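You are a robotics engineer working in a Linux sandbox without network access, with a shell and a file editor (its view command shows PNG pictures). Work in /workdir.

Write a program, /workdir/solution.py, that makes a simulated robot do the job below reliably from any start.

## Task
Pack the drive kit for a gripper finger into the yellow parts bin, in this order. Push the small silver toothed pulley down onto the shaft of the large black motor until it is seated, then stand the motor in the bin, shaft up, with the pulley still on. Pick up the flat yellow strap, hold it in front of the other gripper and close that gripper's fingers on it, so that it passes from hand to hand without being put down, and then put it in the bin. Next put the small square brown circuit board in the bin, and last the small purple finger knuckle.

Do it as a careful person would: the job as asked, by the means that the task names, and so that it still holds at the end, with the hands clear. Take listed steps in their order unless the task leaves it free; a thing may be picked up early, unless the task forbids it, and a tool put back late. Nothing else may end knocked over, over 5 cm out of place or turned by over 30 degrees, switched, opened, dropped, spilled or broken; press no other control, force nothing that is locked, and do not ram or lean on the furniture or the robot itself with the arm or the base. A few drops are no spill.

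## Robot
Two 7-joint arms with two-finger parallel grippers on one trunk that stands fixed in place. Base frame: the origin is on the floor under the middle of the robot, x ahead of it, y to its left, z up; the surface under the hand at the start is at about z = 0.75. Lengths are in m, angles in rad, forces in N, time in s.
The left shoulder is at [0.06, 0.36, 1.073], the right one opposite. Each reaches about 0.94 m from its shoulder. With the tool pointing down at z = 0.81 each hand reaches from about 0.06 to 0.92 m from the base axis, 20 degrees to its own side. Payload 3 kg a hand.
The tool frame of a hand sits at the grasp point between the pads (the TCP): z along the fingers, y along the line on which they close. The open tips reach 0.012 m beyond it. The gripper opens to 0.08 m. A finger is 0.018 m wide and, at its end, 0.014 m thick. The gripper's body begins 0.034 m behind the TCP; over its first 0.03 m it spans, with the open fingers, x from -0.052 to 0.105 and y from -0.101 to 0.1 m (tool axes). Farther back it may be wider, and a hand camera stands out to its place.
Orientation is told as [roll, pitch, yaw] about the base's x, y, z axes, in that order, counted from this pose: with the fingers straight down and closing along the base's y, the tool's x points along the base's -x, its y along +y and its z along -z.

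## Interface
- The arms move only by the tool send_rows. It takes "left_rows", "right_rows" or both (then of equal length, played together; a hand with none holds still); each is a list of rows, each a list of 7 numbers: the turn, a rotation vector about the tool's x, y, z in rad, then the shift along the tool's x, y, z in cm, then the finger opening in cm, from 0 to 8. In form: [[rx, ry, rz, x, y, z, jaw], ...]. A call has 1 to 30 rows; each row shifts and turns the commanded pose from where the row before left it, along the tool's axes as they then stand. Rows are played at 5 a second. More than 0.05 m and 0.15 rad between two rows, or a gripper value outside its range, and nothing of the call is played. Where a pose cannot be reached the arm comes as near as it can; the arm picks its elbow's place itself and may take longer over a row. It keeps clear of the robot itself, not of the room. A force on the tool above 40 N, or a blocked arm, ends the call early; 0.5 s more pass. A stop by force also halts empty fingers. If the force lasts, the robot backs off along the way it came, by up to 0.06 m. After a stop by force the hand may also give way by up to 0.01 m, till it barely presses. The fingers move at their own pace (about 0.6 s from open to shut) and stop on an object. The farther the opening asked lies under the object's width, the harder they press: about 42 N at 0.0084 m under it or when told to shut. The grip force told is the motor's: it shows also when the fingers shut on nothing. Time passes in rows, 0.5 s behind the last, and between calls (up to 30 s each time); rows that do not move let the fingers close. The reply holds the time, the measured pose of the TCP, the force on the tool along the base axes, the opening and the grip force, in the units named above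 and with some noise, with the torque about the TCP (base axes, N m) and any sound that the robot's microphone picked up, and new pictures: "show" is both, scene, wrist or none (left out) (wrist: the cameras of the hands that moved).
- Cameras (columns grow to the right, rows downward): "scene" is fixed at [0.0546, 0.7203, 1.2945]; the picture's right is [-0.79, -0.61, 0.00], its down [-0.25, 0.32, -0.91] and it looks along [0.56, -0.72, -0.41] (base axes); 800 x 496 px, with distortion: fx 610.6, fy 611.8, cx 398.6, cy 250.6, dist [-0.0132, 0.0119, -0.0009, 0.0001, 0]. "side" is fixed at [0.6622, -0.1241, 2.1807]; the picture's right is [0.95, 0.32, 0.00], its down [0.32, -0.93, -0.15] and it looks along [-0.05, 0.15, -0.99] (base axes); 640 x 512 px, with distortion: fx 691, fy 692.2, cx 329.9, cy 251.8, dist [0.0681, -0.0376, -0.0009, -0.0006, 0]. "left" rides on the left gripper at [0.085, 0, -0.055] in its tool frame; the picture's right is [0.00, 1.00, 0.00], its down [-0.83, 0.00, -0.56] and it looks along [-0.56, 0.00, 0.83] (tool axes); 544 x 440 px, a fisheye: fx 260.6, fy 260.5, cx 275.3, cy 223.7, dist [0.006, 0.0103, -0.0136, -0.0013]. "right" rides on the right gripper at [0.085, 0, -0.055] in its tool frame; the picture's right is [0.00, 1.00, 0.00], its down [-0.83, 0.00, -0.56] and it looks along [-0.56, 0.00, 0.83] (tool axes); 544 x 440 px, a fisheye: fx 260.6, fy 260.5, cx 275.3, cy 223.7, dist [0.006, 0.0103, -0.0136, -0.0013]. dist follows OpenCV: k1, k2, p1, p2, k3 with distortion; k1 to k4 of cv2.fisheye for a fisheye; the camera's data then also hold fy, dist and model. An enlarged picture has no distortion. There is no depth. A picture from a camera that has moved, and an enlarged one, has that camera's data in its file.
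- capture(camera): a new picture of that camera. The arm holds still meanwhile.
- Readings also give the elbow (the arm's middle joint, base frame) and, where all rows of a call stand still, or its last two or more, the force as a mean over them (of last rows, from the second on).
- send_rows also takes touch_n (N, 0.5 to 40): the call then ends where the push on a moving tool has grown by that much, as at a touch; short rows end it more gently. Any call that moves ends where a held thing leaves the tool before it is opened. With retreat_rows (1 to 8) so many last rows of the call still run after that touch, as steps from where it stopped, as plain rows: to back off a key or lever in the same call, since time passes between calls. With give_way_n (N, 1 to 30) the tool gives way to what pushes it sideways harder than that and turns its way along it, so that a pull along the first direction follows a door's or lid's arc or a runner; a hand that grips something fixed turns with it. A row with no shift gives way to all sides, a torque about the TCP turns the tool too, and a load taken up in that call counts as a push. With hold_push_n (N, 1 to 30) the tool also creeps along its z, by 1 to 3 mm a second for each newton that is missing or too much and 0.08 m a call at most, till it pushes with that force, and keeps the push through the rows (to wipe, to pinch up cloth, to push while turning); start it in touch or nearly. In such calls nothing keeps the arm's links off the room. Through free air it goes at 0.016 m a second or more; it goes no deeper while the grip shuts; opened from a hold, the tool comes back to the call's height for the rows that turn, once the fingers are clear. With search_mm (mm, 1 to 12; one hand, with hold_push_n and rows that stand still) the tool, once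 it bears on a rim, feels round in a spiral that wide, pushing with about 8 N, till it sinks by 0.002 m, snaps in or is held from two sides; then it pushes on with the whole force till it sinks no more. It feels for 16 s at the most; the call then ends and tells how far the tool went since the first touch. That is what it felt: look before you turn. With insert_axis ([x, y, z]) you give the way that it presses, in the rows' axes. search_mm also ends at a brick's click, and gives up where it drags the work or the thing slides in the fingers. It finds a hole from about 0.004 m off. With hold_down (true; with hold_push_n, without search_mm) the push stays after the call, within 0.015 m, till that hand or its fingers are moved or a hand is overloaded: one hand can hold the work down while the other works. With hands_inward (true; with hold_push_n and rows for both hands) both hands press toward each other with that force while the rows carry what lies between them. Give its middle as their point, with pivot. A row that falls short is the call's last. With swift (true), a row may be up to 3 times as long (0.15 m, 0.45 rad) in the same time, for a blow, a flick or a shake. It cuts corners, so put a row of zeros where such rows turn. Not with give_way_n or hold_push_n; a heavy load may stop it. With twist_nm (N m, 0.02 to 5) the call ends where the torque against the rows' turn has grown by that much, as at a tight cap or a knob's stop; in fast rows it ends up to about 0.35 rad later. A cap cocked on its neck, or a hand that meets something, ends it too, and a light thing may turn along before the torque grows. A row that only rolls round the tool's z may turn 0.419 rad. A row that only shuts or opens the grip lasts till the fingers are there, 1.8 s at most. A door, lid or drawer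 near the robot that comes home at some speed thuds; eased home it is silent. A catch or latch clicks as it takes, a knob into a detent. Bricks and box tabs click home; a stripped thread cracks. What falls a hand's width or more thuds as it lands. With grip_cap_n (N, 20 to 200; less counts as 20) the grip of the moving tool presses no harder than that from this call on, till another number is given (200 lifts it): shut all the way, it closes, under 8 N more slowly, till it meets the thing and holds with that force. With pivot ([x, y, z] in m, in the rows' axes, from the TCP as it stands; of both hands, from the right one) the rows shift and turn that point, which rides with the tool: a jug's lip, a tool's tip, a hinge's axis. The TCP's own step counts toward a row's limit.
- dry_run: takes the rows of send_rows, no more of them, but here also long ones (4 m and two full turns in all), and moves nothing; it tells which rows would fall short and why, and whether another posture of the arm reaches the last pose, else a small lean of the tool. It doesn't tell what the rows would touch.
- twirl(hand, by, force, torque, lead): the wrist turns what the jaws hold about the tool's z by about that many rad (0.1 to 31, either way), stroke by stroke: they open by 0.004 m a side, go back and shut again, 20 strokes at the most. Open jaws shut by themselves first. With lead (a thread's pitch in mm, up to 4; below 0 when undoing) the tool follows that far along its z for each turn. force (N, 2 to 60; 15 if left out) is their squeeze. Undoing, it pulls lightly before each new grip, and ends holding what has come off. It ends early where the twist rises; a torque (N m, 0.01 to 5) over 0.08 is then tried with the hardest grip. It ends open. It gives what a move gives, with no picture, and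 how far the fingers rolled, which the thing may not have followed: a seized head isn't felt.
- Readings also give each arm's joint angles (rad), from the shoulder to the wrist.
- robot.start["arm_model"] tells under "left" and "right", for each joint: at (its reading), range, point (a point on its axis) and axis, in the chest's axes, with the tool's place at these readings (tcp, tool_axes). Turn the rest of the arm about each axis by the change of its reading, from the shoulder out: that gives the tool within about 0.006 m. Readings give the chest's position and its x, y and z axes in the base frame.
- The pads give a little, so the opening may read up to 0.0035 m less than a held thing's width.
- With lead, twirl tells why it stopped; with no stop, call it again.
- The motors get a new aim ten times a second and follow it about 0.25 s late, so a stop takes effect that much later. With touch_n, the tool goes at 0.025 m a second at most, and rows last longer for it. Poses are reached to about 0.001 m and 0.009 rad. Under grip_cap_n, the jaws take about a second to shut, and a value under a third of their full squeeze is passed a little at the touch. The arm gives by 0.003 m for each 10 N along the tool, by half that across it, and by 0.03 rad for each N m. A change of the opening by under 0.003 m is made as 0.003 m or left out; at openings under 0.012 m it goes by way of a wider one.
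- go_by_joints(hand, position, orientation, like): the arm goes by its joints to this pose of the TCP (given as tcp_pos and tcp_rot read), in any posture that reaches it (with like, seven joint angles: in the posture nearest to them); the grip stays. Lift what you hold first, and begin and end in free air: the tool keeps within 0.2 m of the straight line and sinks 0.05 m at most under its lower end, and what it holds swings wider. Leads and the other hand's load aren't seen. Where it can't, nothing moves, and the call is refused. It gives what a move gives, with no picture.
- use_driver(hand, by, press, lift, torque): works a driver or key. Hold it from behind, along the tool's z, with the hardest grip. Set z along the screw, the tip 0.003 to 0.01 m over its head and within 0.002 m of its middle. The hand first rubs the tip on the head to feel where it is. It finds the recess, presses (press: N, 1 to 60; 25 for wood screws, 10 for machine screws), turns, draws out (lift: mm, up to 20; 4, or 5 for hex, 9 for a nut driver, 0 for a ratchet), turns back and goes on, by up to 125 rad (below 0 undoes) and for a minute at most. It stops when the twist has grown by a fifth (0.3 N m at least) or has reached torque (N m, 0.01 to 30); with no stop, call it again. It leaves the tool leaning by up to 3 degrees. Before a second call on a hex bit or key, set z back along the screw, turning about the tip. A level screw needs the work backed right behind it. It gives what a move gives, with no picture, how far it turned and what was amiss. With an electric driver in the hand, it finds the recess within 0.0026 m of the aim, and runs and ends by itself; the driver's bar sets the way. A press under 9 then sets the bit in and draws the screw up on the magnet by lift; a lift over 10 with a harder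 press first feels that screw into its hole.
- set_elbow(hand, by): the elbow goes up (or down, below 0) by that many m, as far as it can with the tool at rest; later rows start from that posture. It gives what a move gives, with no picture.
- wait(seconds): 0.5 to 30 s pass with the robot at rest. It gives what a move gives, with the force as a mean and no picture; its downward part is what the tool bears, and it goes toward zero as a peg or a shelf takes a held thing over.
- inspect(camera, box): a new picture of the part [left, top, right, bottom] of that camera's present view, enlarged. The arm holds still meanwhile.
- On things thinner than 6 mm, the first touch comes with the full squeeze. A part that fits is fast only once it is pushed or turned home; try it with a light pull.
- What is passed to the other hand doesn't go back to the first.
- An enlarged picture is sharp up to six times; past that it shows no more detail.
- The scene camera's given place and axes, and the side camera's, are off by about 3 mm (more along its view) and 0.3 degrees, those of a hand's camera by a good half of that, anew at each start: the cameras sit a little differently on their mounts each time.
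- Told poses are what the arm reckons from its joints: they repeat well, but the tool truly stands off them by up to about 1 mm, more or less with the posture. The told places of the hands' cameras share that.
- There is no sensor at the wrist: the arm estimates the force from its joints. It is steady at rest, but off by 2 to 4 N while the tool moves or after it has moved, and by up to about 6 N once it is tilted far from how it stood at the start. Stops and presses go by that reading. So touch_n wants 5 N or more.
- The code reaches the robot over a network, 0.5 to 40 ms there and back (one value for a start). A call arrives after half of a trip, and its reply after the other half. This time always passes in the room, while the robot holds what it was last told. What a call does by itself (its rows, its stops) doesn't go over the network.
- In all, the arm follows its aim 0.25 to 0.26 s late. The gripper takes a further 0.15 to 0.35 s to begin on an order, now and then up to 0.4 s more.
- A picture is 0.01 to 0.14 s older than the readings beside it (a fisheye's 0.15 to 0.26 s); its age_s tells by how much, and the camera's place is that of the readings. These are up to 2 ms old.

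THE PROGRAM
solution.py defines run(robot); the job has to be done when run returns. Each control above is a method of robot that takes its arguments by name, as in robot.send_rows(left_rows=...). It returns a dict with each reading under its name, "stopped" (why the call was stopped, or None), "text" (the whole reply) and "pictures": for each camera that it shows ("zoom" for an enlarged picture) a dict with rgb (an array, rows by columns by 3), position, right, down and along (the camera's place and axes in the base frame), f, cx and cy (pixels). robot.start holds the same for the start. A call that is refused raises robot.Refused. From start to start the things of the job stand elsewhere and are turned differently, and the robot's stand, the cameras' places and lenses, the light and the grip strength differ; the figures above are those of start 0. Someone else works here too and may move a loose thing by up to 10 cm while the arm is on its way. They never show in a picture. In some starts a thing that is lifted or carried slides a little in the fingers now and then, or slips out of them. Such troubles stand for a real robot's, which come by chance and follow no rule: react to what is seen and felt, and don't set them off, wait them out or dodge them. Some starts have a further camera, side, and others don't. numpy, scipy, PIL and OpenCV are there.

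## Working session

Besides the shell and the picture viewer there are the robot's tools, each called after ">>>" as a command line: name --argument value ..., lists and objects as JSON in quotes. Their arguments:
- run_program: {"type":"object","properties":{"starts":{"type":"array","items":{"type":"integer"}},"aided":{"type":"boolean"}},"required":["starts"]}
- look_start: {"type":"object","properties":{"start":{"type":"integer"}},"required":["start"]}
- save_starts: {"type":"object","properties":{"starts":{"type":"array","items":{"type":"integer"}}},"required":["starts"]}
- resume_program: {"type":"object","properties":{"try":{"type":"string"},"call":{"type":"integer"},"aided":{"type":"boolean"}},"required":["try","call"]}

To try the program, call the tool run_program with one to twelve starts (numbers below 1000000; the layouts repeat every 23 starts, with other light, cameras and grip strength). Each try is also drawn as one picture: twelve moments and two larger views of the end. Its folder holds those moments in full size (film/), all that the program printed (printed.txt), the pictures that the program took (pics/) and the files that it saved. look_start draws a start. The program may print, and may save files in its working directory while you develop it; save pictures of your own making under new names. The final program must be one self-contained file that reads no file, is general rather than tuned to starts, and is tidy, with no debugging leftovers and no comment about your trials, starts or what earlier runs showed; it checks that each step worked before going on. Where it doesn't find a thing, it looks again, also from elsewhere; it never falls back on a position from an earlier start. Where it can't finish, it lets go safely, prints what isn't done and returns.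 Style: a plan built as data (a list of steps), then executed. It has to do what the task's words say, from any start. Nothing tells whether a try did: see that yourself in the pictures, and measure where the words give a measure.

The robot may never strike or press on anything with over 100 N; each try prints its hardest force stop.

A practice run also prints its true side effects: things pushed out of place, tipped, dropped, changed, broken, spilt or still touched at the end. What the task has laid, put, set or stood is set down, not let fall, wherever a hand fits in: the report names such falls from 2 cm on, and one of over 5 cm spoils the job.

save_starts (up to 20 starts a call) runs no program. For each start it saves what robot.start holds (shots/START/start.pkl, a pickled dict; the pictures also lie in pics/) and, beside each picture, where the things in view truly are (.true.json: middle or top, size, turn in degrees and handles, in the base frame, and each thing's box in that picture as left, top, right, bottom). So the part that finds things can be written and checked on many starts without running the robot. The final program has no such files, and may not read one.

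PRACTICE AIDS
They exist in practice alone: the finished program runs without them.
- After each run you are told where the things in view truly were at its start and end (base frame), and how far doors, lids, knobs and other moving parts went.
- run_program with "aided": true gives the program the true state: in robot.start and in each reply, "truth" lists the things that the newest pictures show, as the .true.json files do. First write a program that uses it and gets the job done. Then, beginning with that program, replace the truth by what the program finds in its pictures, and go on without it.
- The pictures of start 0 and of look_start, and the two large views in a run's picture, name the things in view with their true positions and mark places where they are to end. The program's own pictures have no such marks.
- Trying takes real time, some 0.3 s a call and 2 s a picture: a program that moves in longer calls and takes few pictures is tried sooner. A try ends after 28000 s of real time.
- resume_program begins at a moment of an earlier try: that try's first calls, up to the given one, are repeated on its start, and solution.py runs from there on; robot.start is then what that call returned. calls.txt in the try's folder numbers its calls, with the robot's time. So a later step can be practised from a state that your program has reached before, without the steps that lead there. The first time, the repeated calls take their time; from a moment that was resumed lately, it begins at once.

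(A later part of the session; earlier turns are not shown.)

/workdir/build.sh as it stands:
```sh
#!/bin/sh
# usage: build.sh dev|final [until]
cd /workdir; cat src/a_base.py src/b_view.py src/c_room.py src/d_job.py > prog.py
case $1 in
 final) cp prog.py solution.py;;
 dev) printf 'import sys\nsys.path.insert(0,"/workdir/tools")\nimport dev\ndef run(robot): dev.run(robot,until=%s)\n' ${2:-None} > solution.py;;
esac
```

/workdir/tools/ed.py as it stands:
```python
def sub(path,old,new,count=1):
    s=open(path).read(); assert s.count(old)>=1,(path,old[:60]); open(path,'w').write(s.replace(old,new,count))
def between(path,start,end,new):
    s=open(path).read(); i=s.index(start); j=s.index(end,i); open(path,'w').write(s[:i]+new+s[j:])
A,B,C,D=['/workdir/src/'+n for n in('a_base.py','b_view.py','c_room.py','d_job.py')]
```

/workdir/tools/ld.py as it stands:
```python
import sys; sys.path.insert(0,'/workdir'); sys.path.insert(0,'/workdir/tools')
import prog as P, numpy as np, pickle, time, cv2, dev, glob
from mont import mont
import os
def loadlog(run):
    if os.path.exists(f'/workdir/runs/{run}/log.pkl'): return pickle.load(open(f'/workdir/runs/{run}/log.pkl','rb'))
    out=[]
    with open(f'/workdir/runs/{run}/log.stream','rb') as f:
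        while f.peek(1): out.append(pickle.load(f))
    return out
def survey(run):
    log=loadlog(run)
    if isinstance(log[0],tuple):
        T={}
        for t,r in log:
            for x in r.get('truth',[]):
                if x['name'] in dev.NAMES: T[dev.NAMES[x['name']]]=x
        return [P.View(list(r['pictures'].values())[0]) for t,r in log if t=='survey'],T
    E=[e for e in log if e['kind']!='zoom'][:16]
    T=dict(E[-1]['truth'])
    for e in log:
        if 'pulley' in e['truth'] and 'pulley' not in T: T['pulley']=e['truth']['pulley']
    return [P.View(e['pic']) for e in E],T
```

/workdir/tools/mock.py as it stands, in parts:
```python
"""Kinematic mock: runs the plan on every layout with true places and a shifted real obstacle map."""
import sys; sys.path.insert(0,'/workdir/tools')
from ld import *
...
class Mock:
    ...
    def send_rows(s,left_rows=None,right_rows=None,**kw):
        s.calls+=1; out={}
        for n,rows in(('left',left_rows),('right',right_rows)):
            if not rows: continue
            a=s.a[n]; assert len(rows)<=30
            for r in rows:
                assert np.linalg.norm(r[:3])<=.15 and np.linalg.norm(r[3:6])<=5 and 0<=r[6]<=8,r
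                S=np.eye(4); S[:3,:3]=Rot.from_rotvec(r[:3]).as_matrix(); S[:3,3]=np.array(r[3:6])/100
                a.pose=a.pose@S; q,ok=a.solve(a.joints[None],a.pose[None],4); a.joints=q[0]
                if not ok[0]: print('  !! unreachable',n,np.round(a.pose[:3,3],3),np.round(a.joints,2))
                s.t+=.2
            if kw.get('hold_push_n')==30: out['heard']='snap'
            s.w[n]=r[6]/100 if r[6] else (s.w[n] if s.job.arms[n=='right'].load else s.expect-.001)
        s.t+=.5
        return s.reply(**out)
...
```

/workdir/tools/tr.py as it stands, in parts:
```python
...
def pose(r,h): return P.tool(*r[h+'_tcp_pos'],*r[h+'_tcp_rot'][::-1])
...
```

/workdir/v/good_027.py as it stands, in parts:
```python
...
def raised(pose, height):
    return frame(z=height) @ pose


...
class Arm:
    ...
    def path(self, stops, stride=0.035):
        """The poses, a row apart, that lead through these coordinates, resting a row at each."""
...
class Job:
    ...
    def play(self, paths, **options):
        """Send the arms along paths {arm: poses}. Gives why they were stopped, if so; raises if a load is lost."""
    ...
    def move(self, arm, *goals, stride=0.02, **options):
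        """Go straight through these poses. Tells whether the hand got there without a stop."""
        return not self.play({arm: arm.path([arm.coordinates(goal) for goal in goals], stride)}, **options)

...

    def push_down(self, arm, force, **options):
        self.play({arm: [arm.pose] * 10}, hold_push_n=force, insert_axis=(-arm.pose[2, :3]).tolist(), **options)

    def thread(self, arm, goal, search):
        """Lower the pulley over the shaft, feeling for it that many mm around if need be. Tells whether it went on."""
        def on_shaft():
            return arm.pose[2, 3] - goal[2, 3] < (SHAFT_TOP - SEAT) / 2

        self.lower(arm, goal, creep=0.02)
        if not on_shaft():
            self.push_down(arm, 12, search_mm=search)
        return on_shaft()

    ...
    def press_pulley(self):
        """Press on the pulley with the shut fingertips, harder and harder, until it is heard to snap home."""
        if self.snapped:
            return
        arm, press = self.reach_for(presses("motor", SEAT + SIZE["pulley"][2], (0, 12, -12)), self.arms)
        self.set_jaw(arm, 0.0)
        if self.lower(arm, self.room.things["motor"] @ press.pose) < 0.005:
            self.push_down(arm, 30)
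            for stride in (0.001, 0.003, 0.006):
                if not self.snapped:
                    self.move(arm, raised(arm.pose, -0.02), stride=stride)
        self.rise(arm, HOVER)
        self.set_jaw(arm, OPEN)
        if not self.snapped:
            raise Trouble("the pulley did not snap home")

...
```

View /workdir/v/ends027.png

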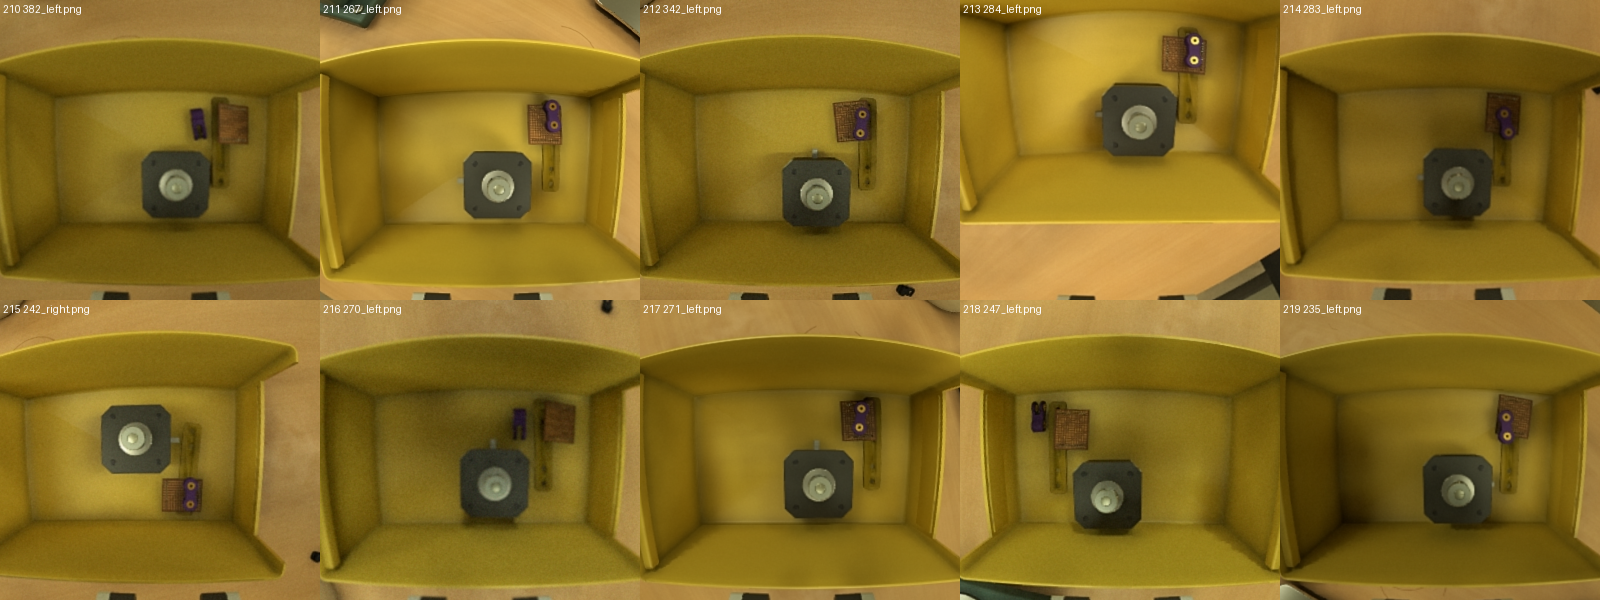

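```bash
cd /workdir && grep -h -i "force" runs/*/full.txt | grep -v survey | cut -c1-200 | sed 's/^\[[0-9]*s #[0-9]*\] //' | sort | uniq -c | sort -rn | head -20; python - <<'EOF'
import pickle,glob,numpy as np
for f in sorted(glob.glob('/workdir/runs/02[2-6]*/trace.pkl')):
    T=pickle.load(open(f,'rb'))
    for i,e in enumerate(T):
        r=e['rep']
        if 'snap' in str(r.get('heard')):
            out=[]
            for k in T[i-2:i+1]:
                q=k['rep']
                for s in('left','right'):
                    if s+'_tcp_pos' in q and q[s+'_tcp_pos'][2]<.9: out.append(f"z{q[s+'_tcp_pos'][2]*1000:.1f} F{q[s+'_force'][2]:.0f} r{k['rows']} t{k['t']:.1f}")
            print(f.split('/')[-2],' | '.join(out),(r.get('stopped') or '')[:70])
EOF
```

```text
     11 stopped in row 6 (left hand): the force on the tool passed its limit at 42 N (the readings are from after the stop); the commanded 
      4 stopped in row 8 (left hand): the force on the tool passed its limit at 44 N (the readings are from after the stop); the commanded 
      2 stopped in row 8 (left hand): the force on the tool passed its limit at 46 N (the readings are from after the stop); the commanded 
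      2 stopped in row 8 (left hand): the force on the tool passed its limit at 43 N (the readings are from after the stop); the commanded 
      2 stopped in row 8 (left hand): the force on the tool passed its limit at 42 N (the readings are from after the stop); the commanded 
      2 stopped in row 8 (left hand): the force on the tool passed its limit at 41 N (the readings are from after the stop); the commanded 
      2 stopped in row 7 (left hand): the force on the tool passed its limit at 44 N (the readings are from after the stop); the commanded 
      2 stopped in row 6 (left hand): the force on the tool passed its limit at 41 N (the readings are from after the stop); the commanded 
      1 stopped in row 8 (right hand): the force on the tool passed its limit at 40 N (the readings are from after the stop); the commande 
      1 stopped in row 8 (left hand): the force on the tool passed its limit at 47 N (the readings are from after the stop); the commanded 
      1 stopped in row 8 (left hand): the force on the tool passed its limit at 45 N (the readings are from after the stop); the commanded 
      1 stopped in row 8 (left hand): the force on the tool passed its limit at 40 N (the readings are from after the stop); the commanded 
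      1 stopped in row 7 (right hand): the force on the tool passed its limit at 40 N (the readings are from after the stop); the commande 
      1 stopped in row 7 (left hand): the force on the tool passed its limit at 40 N (the readings are from after the stop); the commanded 
      1 stopped in row 6 (right hand): the force on the tool passed its limit at 40 N (the readings are from after the stop); the commande 
      1 stopped in row 6 (left hand): the force on the tool passed its limit at 43 N (the readings are from after the stop); the commanded 
      1 stopped in row 6 (left hand): the force on the tool passed its limit at 40 N (the readings are from after the stop); the commanded 
      1 stopped in row 4 (right hand): the force on the tool passed its limit at 40 N (the readings are from after the stop); the commande snap
      1 stopped in row 1 (right hand): the force on the tool passed its limit at 40 N (the readings are from after the stop); the commande 
022_start302 z841.8 F2 r19 t108.1 | z831.3 F4 r7 t110.1 | z829.9 F30 r10 t112.6 
022_start303 z841.0 F-0 r6 t152.1 | z834.9 F0 r12 t153.9 | z820.1 F0 r10 t156.9 stopped in row 10 (left hand): it sank and bears again, or is held fro
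022_start304 z842.4 F0 r19 t215.8 | z831.9 F3 r8 t218.0 | z830.7 F30 r10 t220.5 
022_start305 z841.4 F-0 r19 t109.9 | z831.4 F0 r7 t111.9 | z830.2 F31 r10 t114.5 
022_start306 z842.1 F-1 r19 t114.9 | z831.4 F0 r8 t117.2 | z830.4 F29 r10 t119.7 
022_start307 z841.8 F2 r19 t111.8 | z831.3 F4 r7 t113.7 | z830.1 F30 r10 t116.2 
022_start309 z838.4 F-0 r6 t94.8 | z832.1 F0 r12 t96.6 | z817.5 F-0 r10 t99.4 stopped in row 10 (right hand): it sank and bears again, or is held fr
022_start310 z841.0 F1 r19 t113.7 | z831.3 F4 r7 t115.6 | z830.2 F29 r10 t118.1 
022_start311 z838.9 F0 r6 t90.1 | z833.3 F-0 r12 t91.8 | z817.9 F1 r10 t95.8 stopped in row 10 (right hand): it sank and bears again, or is held fr
022_start312 z841.8 F-0 r19 t106.2 | z831.7 F3 r7 t108.1 | z830.4 F32 r10 t110.6 
022_start313 z842.4 F2 r19 t108.0 | z831.3 F2 r8 t110.1 | z830.4 F31 r10 t112.6 
023_start400 z838.7 F1 r7 t88.8 | z833.4 F1 r11 t90.5 | z818.1 F2 r10 t94.4 stopped in row 10 (right hand): it sank and bears again, or is held fr
023_start401 z842.3 F1 r19 t119.1 | z832.0 F5 r8 t121.2 | z830.8 F30 r10 t123.8 
023_start402 z841.9 F2 r19 t103.1 | z831.1 F4 r7 t105.1 | z830.0 F29 r10 t107.6 
023_start403 z841.8 F1 r19 t103.5 | z831.2 F4 r7 t105.4 | z830.1 F30 r10 t107.9 
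023_start404 z842.3 F0 r19 t108.7 | z831.2 F5 r8 t110.9 | z830.2 F30 r10 t113.4 
023_start405 z842.3 F1 r19 t182.9 | z831.1 F4 r8 t185.0 | z829.5 F31 r10 t187.5 
023_start406 z842.2 F-0 r19 t260.8 | z831.2 F2 r8 t262.9 | z830.5 F32 r10 t265.5 
023_start407 z842.4 F1 r19 t194.9 | z831.4 F2 r8 t197.2 | z830.5 F1 r10 t198.3 stopped in row 4 (right hand): the force on the tool passed its limit 
025_start306 z838.1 F1 r7 t93.3 | z833.1 F0 r12 t95.3 | z817.8 F-1 r10 t100.2 stopped in row 10 (right hand): it sank and bears again, or is held fr
025_start327 z841.7 F3 r19 t313.8 | z831.0 F1 r7 t315.9 | z829.5 F30 r10 t318.4 
025_start328 z842.9 F1 r19 t314.2 | z831.7 F0 r8 t316.4 | z830.4 F29 r10 t319.0 
025_start330 z841.8 F-1 r19 t373.9 | z831.6 F3 r7 t375.8 | z830.4 F29 r10 t378.3 
025_start400 z842.3 F1 r19 t114.2 | z831.3 F1 r8 t116.3 | z829.9 F30 r10 t118.9 
025_start402 z841.7 F-1 r19 t120.7 | z831.2 F2 r7 t122.7 | z830.2 F29 r10 t125.2 
025_start405 z842.0 F-1 r19 t195.2 | z831.1 F2 r8 t197.2 | z829.6 F30 r10 t199.8 
026_start326 z841.8 F0 r19 t434.0 | z831.7 F2 r7 t436.1 | z830.4 F30 r10 t438.6 
026_start329 z842.0 F0 r19 t390.5 | z831.4 F3 r8 t392.6 | z830.2 F30 r10 t395.1 
026_start336 z841.6 F1 r19 t106.7 | z831.8 F1 r7 t108.6 | z830.7 F29 r10 t111.1 
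026_start337 z842.3 F-0 r19 t145.2 | z831.5 F2 r8 t147.3 | z830.1 F29 r10 t149.8 
026_start402 z842.4 F-1 r19 t134.4 | z831.4 F4 r8 t136.5 | z830.1 F28 r10 t139.0 
```

```bash
cd /workdir && echo '{"watch":[],"drop_from":100000,"drop":{},"pre":{}}' > v/dev_plain.json && cp v/dev.json v/dev_trouble.json && cp v/dev_plain.json v/dev.json && cat > solution.py <<'EOF'
import numpy as np
def run(robot):
    s=robot.start
    print({k:v for k,v in s.items() if k.startswith('right') and 'joint' not in k}, s.get('stopped'))
    r=robot.send_rows(right_rows=[[0,0,0,0,0,0,0]]*10,hold_push_n=30,insert_axis=[0,0,1])
    print(r['text'][:700])
EOF
```

```text
(no output)
```

>>> resume_program --try "027_start218" --call 79 --aided true

```text
start 218: the program ran to its end; ended at 120 s after 1 calls; force stops 1, the hardest at 60 N; side effects: motor pulley is still touched; picture: runs/028_start218/film.png
truly, at the start (base frame, m): large stepper motor shaft middle [0.596, -0.206, 0.809], turned to -0.0 degrees (shut 0.0, open 360.0); large stepper motor middle [0.6, -0.206, 0.775], turned 3.0 degrees; spares bin top [0.676, 0.311, 0.754], turned 100.0 degrees; yellow motor strap middle [0.652, 0.113, 0.752], turned 106.0 degrees; parts bin middle [0.676, 0.311, 0.812], turned 100.0 degrees; brown prototype board middle [0.401, 0.117, 0.752], turned -132.0 degrees; small purple finger knuckle middle [0.594, 0.111, 0.756], turned -143.0 degrees; boom forearm middle [0.667, -0.358, 1.056], turned to 0.0 degrees (shut 0.0, open 25.0); boom signal wire middle [0.685, -0.283, 0.98]; boom servo wire middle [0.697, -0.288, 0.966]; boom video cable middle [0.731, -0.294, 0.98]; camera head middle [0.793, -0.214, 1.034], turned to 0.0 degrees (shut 0.0, open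 40.0); camera head lead middle [0.776, -0.262, 1.01]; boom upper link middle [0.662, -0.389, 0.987], turned to -0.0 degrees (shut 0.0, open 20.0); lens focus ring middle [0.822, -0.177, 1.041], turned to 0.0 degrees (shut 0.0, open 120.0); boom turntable middle [0.707, -0.299, 0.852], turned to -0.0 degrees (shut 0.0, open 20.0)
truly, at the end (base frame, m): large stepper motor shaft middle [0.596, -0.206, 0.809], turned to 0.8 degrees (shut 0.0, open 360.0); large stepper motor middle [0.6, -0.206, 0.775], turned 3.0 degrees; spares bin top [0.676, 0.311, 0.754], turned 100.0 degrees; yellow motor strap middle [0.652, 0.113, 0.752], turned 106.0 degrees; parts bin middle [0.676, 0.311, 0.812], turned 100.0 degrees; brown prototype board middle [0.401, 0.117, 0.752], turned -132.0 degrees; small purple finger knuckle middle [0.594, 0.111, 0.756], turned -143.0 degrees; toothed pulley middle [0.596, -0.206, 0.81], turned 75.0 degrees; boom turntable middle [0.707, -0.299, 0.852], turned to -0.0 degrees (shut 0.0, open 20.0); boom servo wire middle [0.697, -0.288, 0.966]; short grey cable middle [0.705, -0.361, 0.812]; boom signal wire middle [0.685, -0.283, 0.98]; black base cable middle [0.698, -0.385, 0.781]; boom video cable middle [0.731, -0.294, 0.98]; orange motor wire middle [0.729, -0.382, 0.805]; grey motor cable middle [0.719, -0.396, 0.816]
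truly, parts that move: large stepper motor shaft turns from 0 (shut) to 360 (open) degrees: -0 at the start, -0 to 0.8 on the way, 0.8 at the end; boom forearm turns from 0 (shut) to 25 (open) degrees: 0 at the start, 0 to 0 on the way, 0 at the end; camera head turns from 0 (shut) to 40 (open) degrees: 0 at the start, 0 to 0 on the way, 0 at the end; boom upper link turns from 0 (shut) to 20 (open) degrees: -0 at the start, -0 to -0 on the way, -0 at the end; lens focus ring turns from 0 (shut) to 120 (open) degrees: 0 at the start, 0 to 0 on the way, 0 at the end; boom turntable turns from 0 (shut) to 20 (open) degrees: -0 at the start, -0 to -0 on the way, -0 at the end; press lever turns from 0 (shut) to 125 (open) degrees: -0 at the start, -0 to -0 on the way, -0 at the end
{'right_tcp_pos': [0.5956, -0.2085, 0.8315], 'right_tcp_rot': [0.0, 0.002, 0.053], 'right_force': [0.3, -1.1, 1.3], 'right_ft_torque': [0.11, 0.01, -0.01], 'right_grip_width': 0.0, 'right_grasp_force': 28.4, 'right_elbow': [0.251, -0.2881, 1.328]} stopped in row 7 (right hand): the force on the tool changed by as much as was asked; the commanded pose now lies on the row's line, as far along as the tool got
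time_s: 119.7
left_tcp_pos: [0.3386, 0.4602, 1.1196]
left_tcp_rot: [0.002, -0.004, 0.005]
left_force: [0.0, 0.8, 1.0]
left_mean force: [-0.81, 0.38, 0.65]
left_ft_torque: [-0.02, -0.12, 0.07]
left_grip_width: 0.0335
left_grasp_force: 0.1
left_joint angles: [0.103, -0.918, -0.351, 2.67, -0.284, 1.363, -0.052]
left_elbow: [-0.1399, 0.4089, 1.3259]
right_tcp_pos: [0.5971, -0.2083, 0.8305]
right_tcp_rot: [0.002, -0.002, 0.052]
right_force: [0.2, -0.6, 1.2]
right_mean force: [-2.49, -2.01, 11.56]
right_ft_torque: [0.12, 0.09, 0.05]
right_grip_width: 0.0
right_grasp_force: 28.3
right_joint angles: [0.407, 0.426, -0.126, 2.19, 0.105, 0.529, 0.15]
right_elbow: [0.253, -0.288, 1.3269]
right joints al
```

```bash
cd /workdir && cat > solution.py <<'EOF'
import numpy as np
def run(robot):
    def show(r): print(r['time_s'],r['right_tcp_pos'],r['right_force'],r.get('heard'),(r['stopped'] or '')[:110])
    for i in range(2):
        r=robot.send_rows(right_rows=[[0,0,0,0,0,0.1,0]]*20,touch_n=28); show(r)
        if r.get('heard'): break
    r=robot.send_rows(right_rows=[[0,0,0,0,0,-2,0]]*2); show(r)
EOF
```

```text
(no output)
```

>>> resume_program --try "027_start218" --call 79 --aided true

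```text
start 218: the program ran to its end; ended at 123 s after 2 calls; force stops 0; side effects: none; picture: runs/029_start218/film.png
truly, at the start (base frame, m): large stepper motor shaft middle [0.596, -0.206, 0.809], turned to -0.0 degrees (shut 0.0, open 360.0); large stepper motor middle [0.6, -0.206, 0.775], turned 3.0 degrees; spares bin top [0.676, 0.311, 0.754], turned 100.0 degrees; yellow motor strap middle [0.652, 0.113, 0.752], turned 106.0 degrees; parts bin middle [0.676, 0.311, 0.812], turned 100.0 degrees; brown prototype board middle [0.401, 0.117, 0.752], turned -132.0 degrees; small purple finger knuckle middle [0.594, 0.111, 0.756], turned -143.0 degrees; boom forearm middle [0.667, -0.358, 1.056], turned to 0.0 degrees (shut 0.0, open 25.0); boom signal wire middle [0.685, -0.283, 0.98]; boom servo wire middle [0.697, -0.288, 0.966]; boom video cable middle [0.731, -0.294, 0.98]; camera head middle [0.793, -0.214, 1.034], turned to 0.0 degrees (shut 0.0, open 40.0); camera head lead middle [0.776, -0.262, 1.01]; boom upper link middle [0.662, -0.389, 0.987], turned to -0.0 degrees (shut 0.0, open 20.0); lens focus ring middle [0.822, -0.177, 1.041], turned to 0.0 degrees (shut 0.0, open 120.0); boom turntable middle [0.707, -0.299, 0.852], turned to -0.0 degrees (shut 0.0, open 20.0)
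truly, at the end (base frame, m): large stepper motor shaft middle [0.596, -0.206, 0.809], turned to 0.0 degrees (shut 0.0, open 360.0); large stepper motor middle [0.6, -0.206, 0.775], turned 3.0 degrees; spares bin top [0.676, 0.311, 0.754], turned 100.0 degrees; yellow motor strap middle [0.652, 0.113, 0.752], turned 106.0 degrees; parts bin middle [0.676, 0.311, 0.812], turned 100.0 degrees; brown prototype board middle [0.401, 0.117, 0.752], turned -132.0 degrees; small purple finger knuckle middle [0.594, 0.111, 0.756], turned -143.0 degrees; toothed pulley middle [0.596, -0.206, 0.81], turned 74.0 degrees; boom turntable middle [0.707, -0.299, 0.852], turned to -0.0 degrees (shut 0.0, open 20.0); boom signal wire middle [0.685, -0.283, 0.98]; boom servo wire middle [0.697, -0.288, 0.966]; boom video cable middle [0.731, -0.294, 0.98]; short grey cable middle [0.705, -0.361, 0.812]; black base cable middle [0.698, -0.385, 0.781]; boom upper link middle [0.662, -0.389, 0.987], turned to -0.0 degrees (shut 0.0, open 20.0); orange motor wire middle [0.729, -0.382, 0.805]
truly, parts that move: large stepper motor shaft turns from 0 (shut) to 360 (open) degrees: -0 at the start, -0 to -0 on the way, 0 at the end; boom forearm turns from 0 (shut) to 25 (open) degrees: 0 at the start, 0 to 0 on the way, 0 at the end; camera head turns from 0 (shut) to 40 (open) degrees: 0 at the start, 0 to 0 on the way, 0 at the end; boom upper link turns from 0 (shut) to 20 (open) degrees: -0 at the start, -0 to -0 on the way, -0 at the end; lens focus ring turns from 0 (shut) to 120 (open) degrees: 0 at the start, 0 to 0 on the way, 0 at the end; boom turntable turns from 0 (shut) to 20 (open) degrees: -0 at the start, -0 to -0 on the way, -0 at the end
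121.9 [0.5961, -0.2086, 0.8305] [0.1, -2.0, 4.0] snap stopped in row 14 (right hand): the force on the tool changed by as much as was asked; the commanded pose now 
122.9 [0.5951, -0.2086, 0.8699] [1.7, -1.8, -1.8] None
```

```bash
cd /workdir && cat > /tmp/e.py <<'EOF'
import sys; sys.path.insert(0,'/workdir/tools')
from ed import *
between(D,'    def push_down(','    def thread(','')
sub(D,'''            self.push_down(arm, 12, search_mm=search)
''','''            self.play({arm: [arm.pose] * 10}, hold_push_n=12, search_mm=search, insert_axis=(-arm.pose[2, :3]).tolist())
''')
sub(D,'''            self.push_down(arm, 30)
            for stride in (0.001, 0.003, 0.006):
                if not self.snapped:
                    self.move(arm, raised(arm.pose, -0.02), stride=stride)
''','''            for stride, force in ((0.001, 28), (0.001, 40), (0.003, 40), (0.005, 40)):
                if not self.snapped:
                    self.move(arm, raised(arm.pose, -0.02), stride=stride, touch_n=force)
''')
sub('/workdir/tools/mock.py',"kw.get('hold_push_n')==30","kw.get('touch_n')==28")
EOF
python /tmp/e.py && ./build.sh final && awk 'length>120' solution.py; python -c "import solution"; cp solution.py v/cand_030.py
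```

```text
(no output)
```

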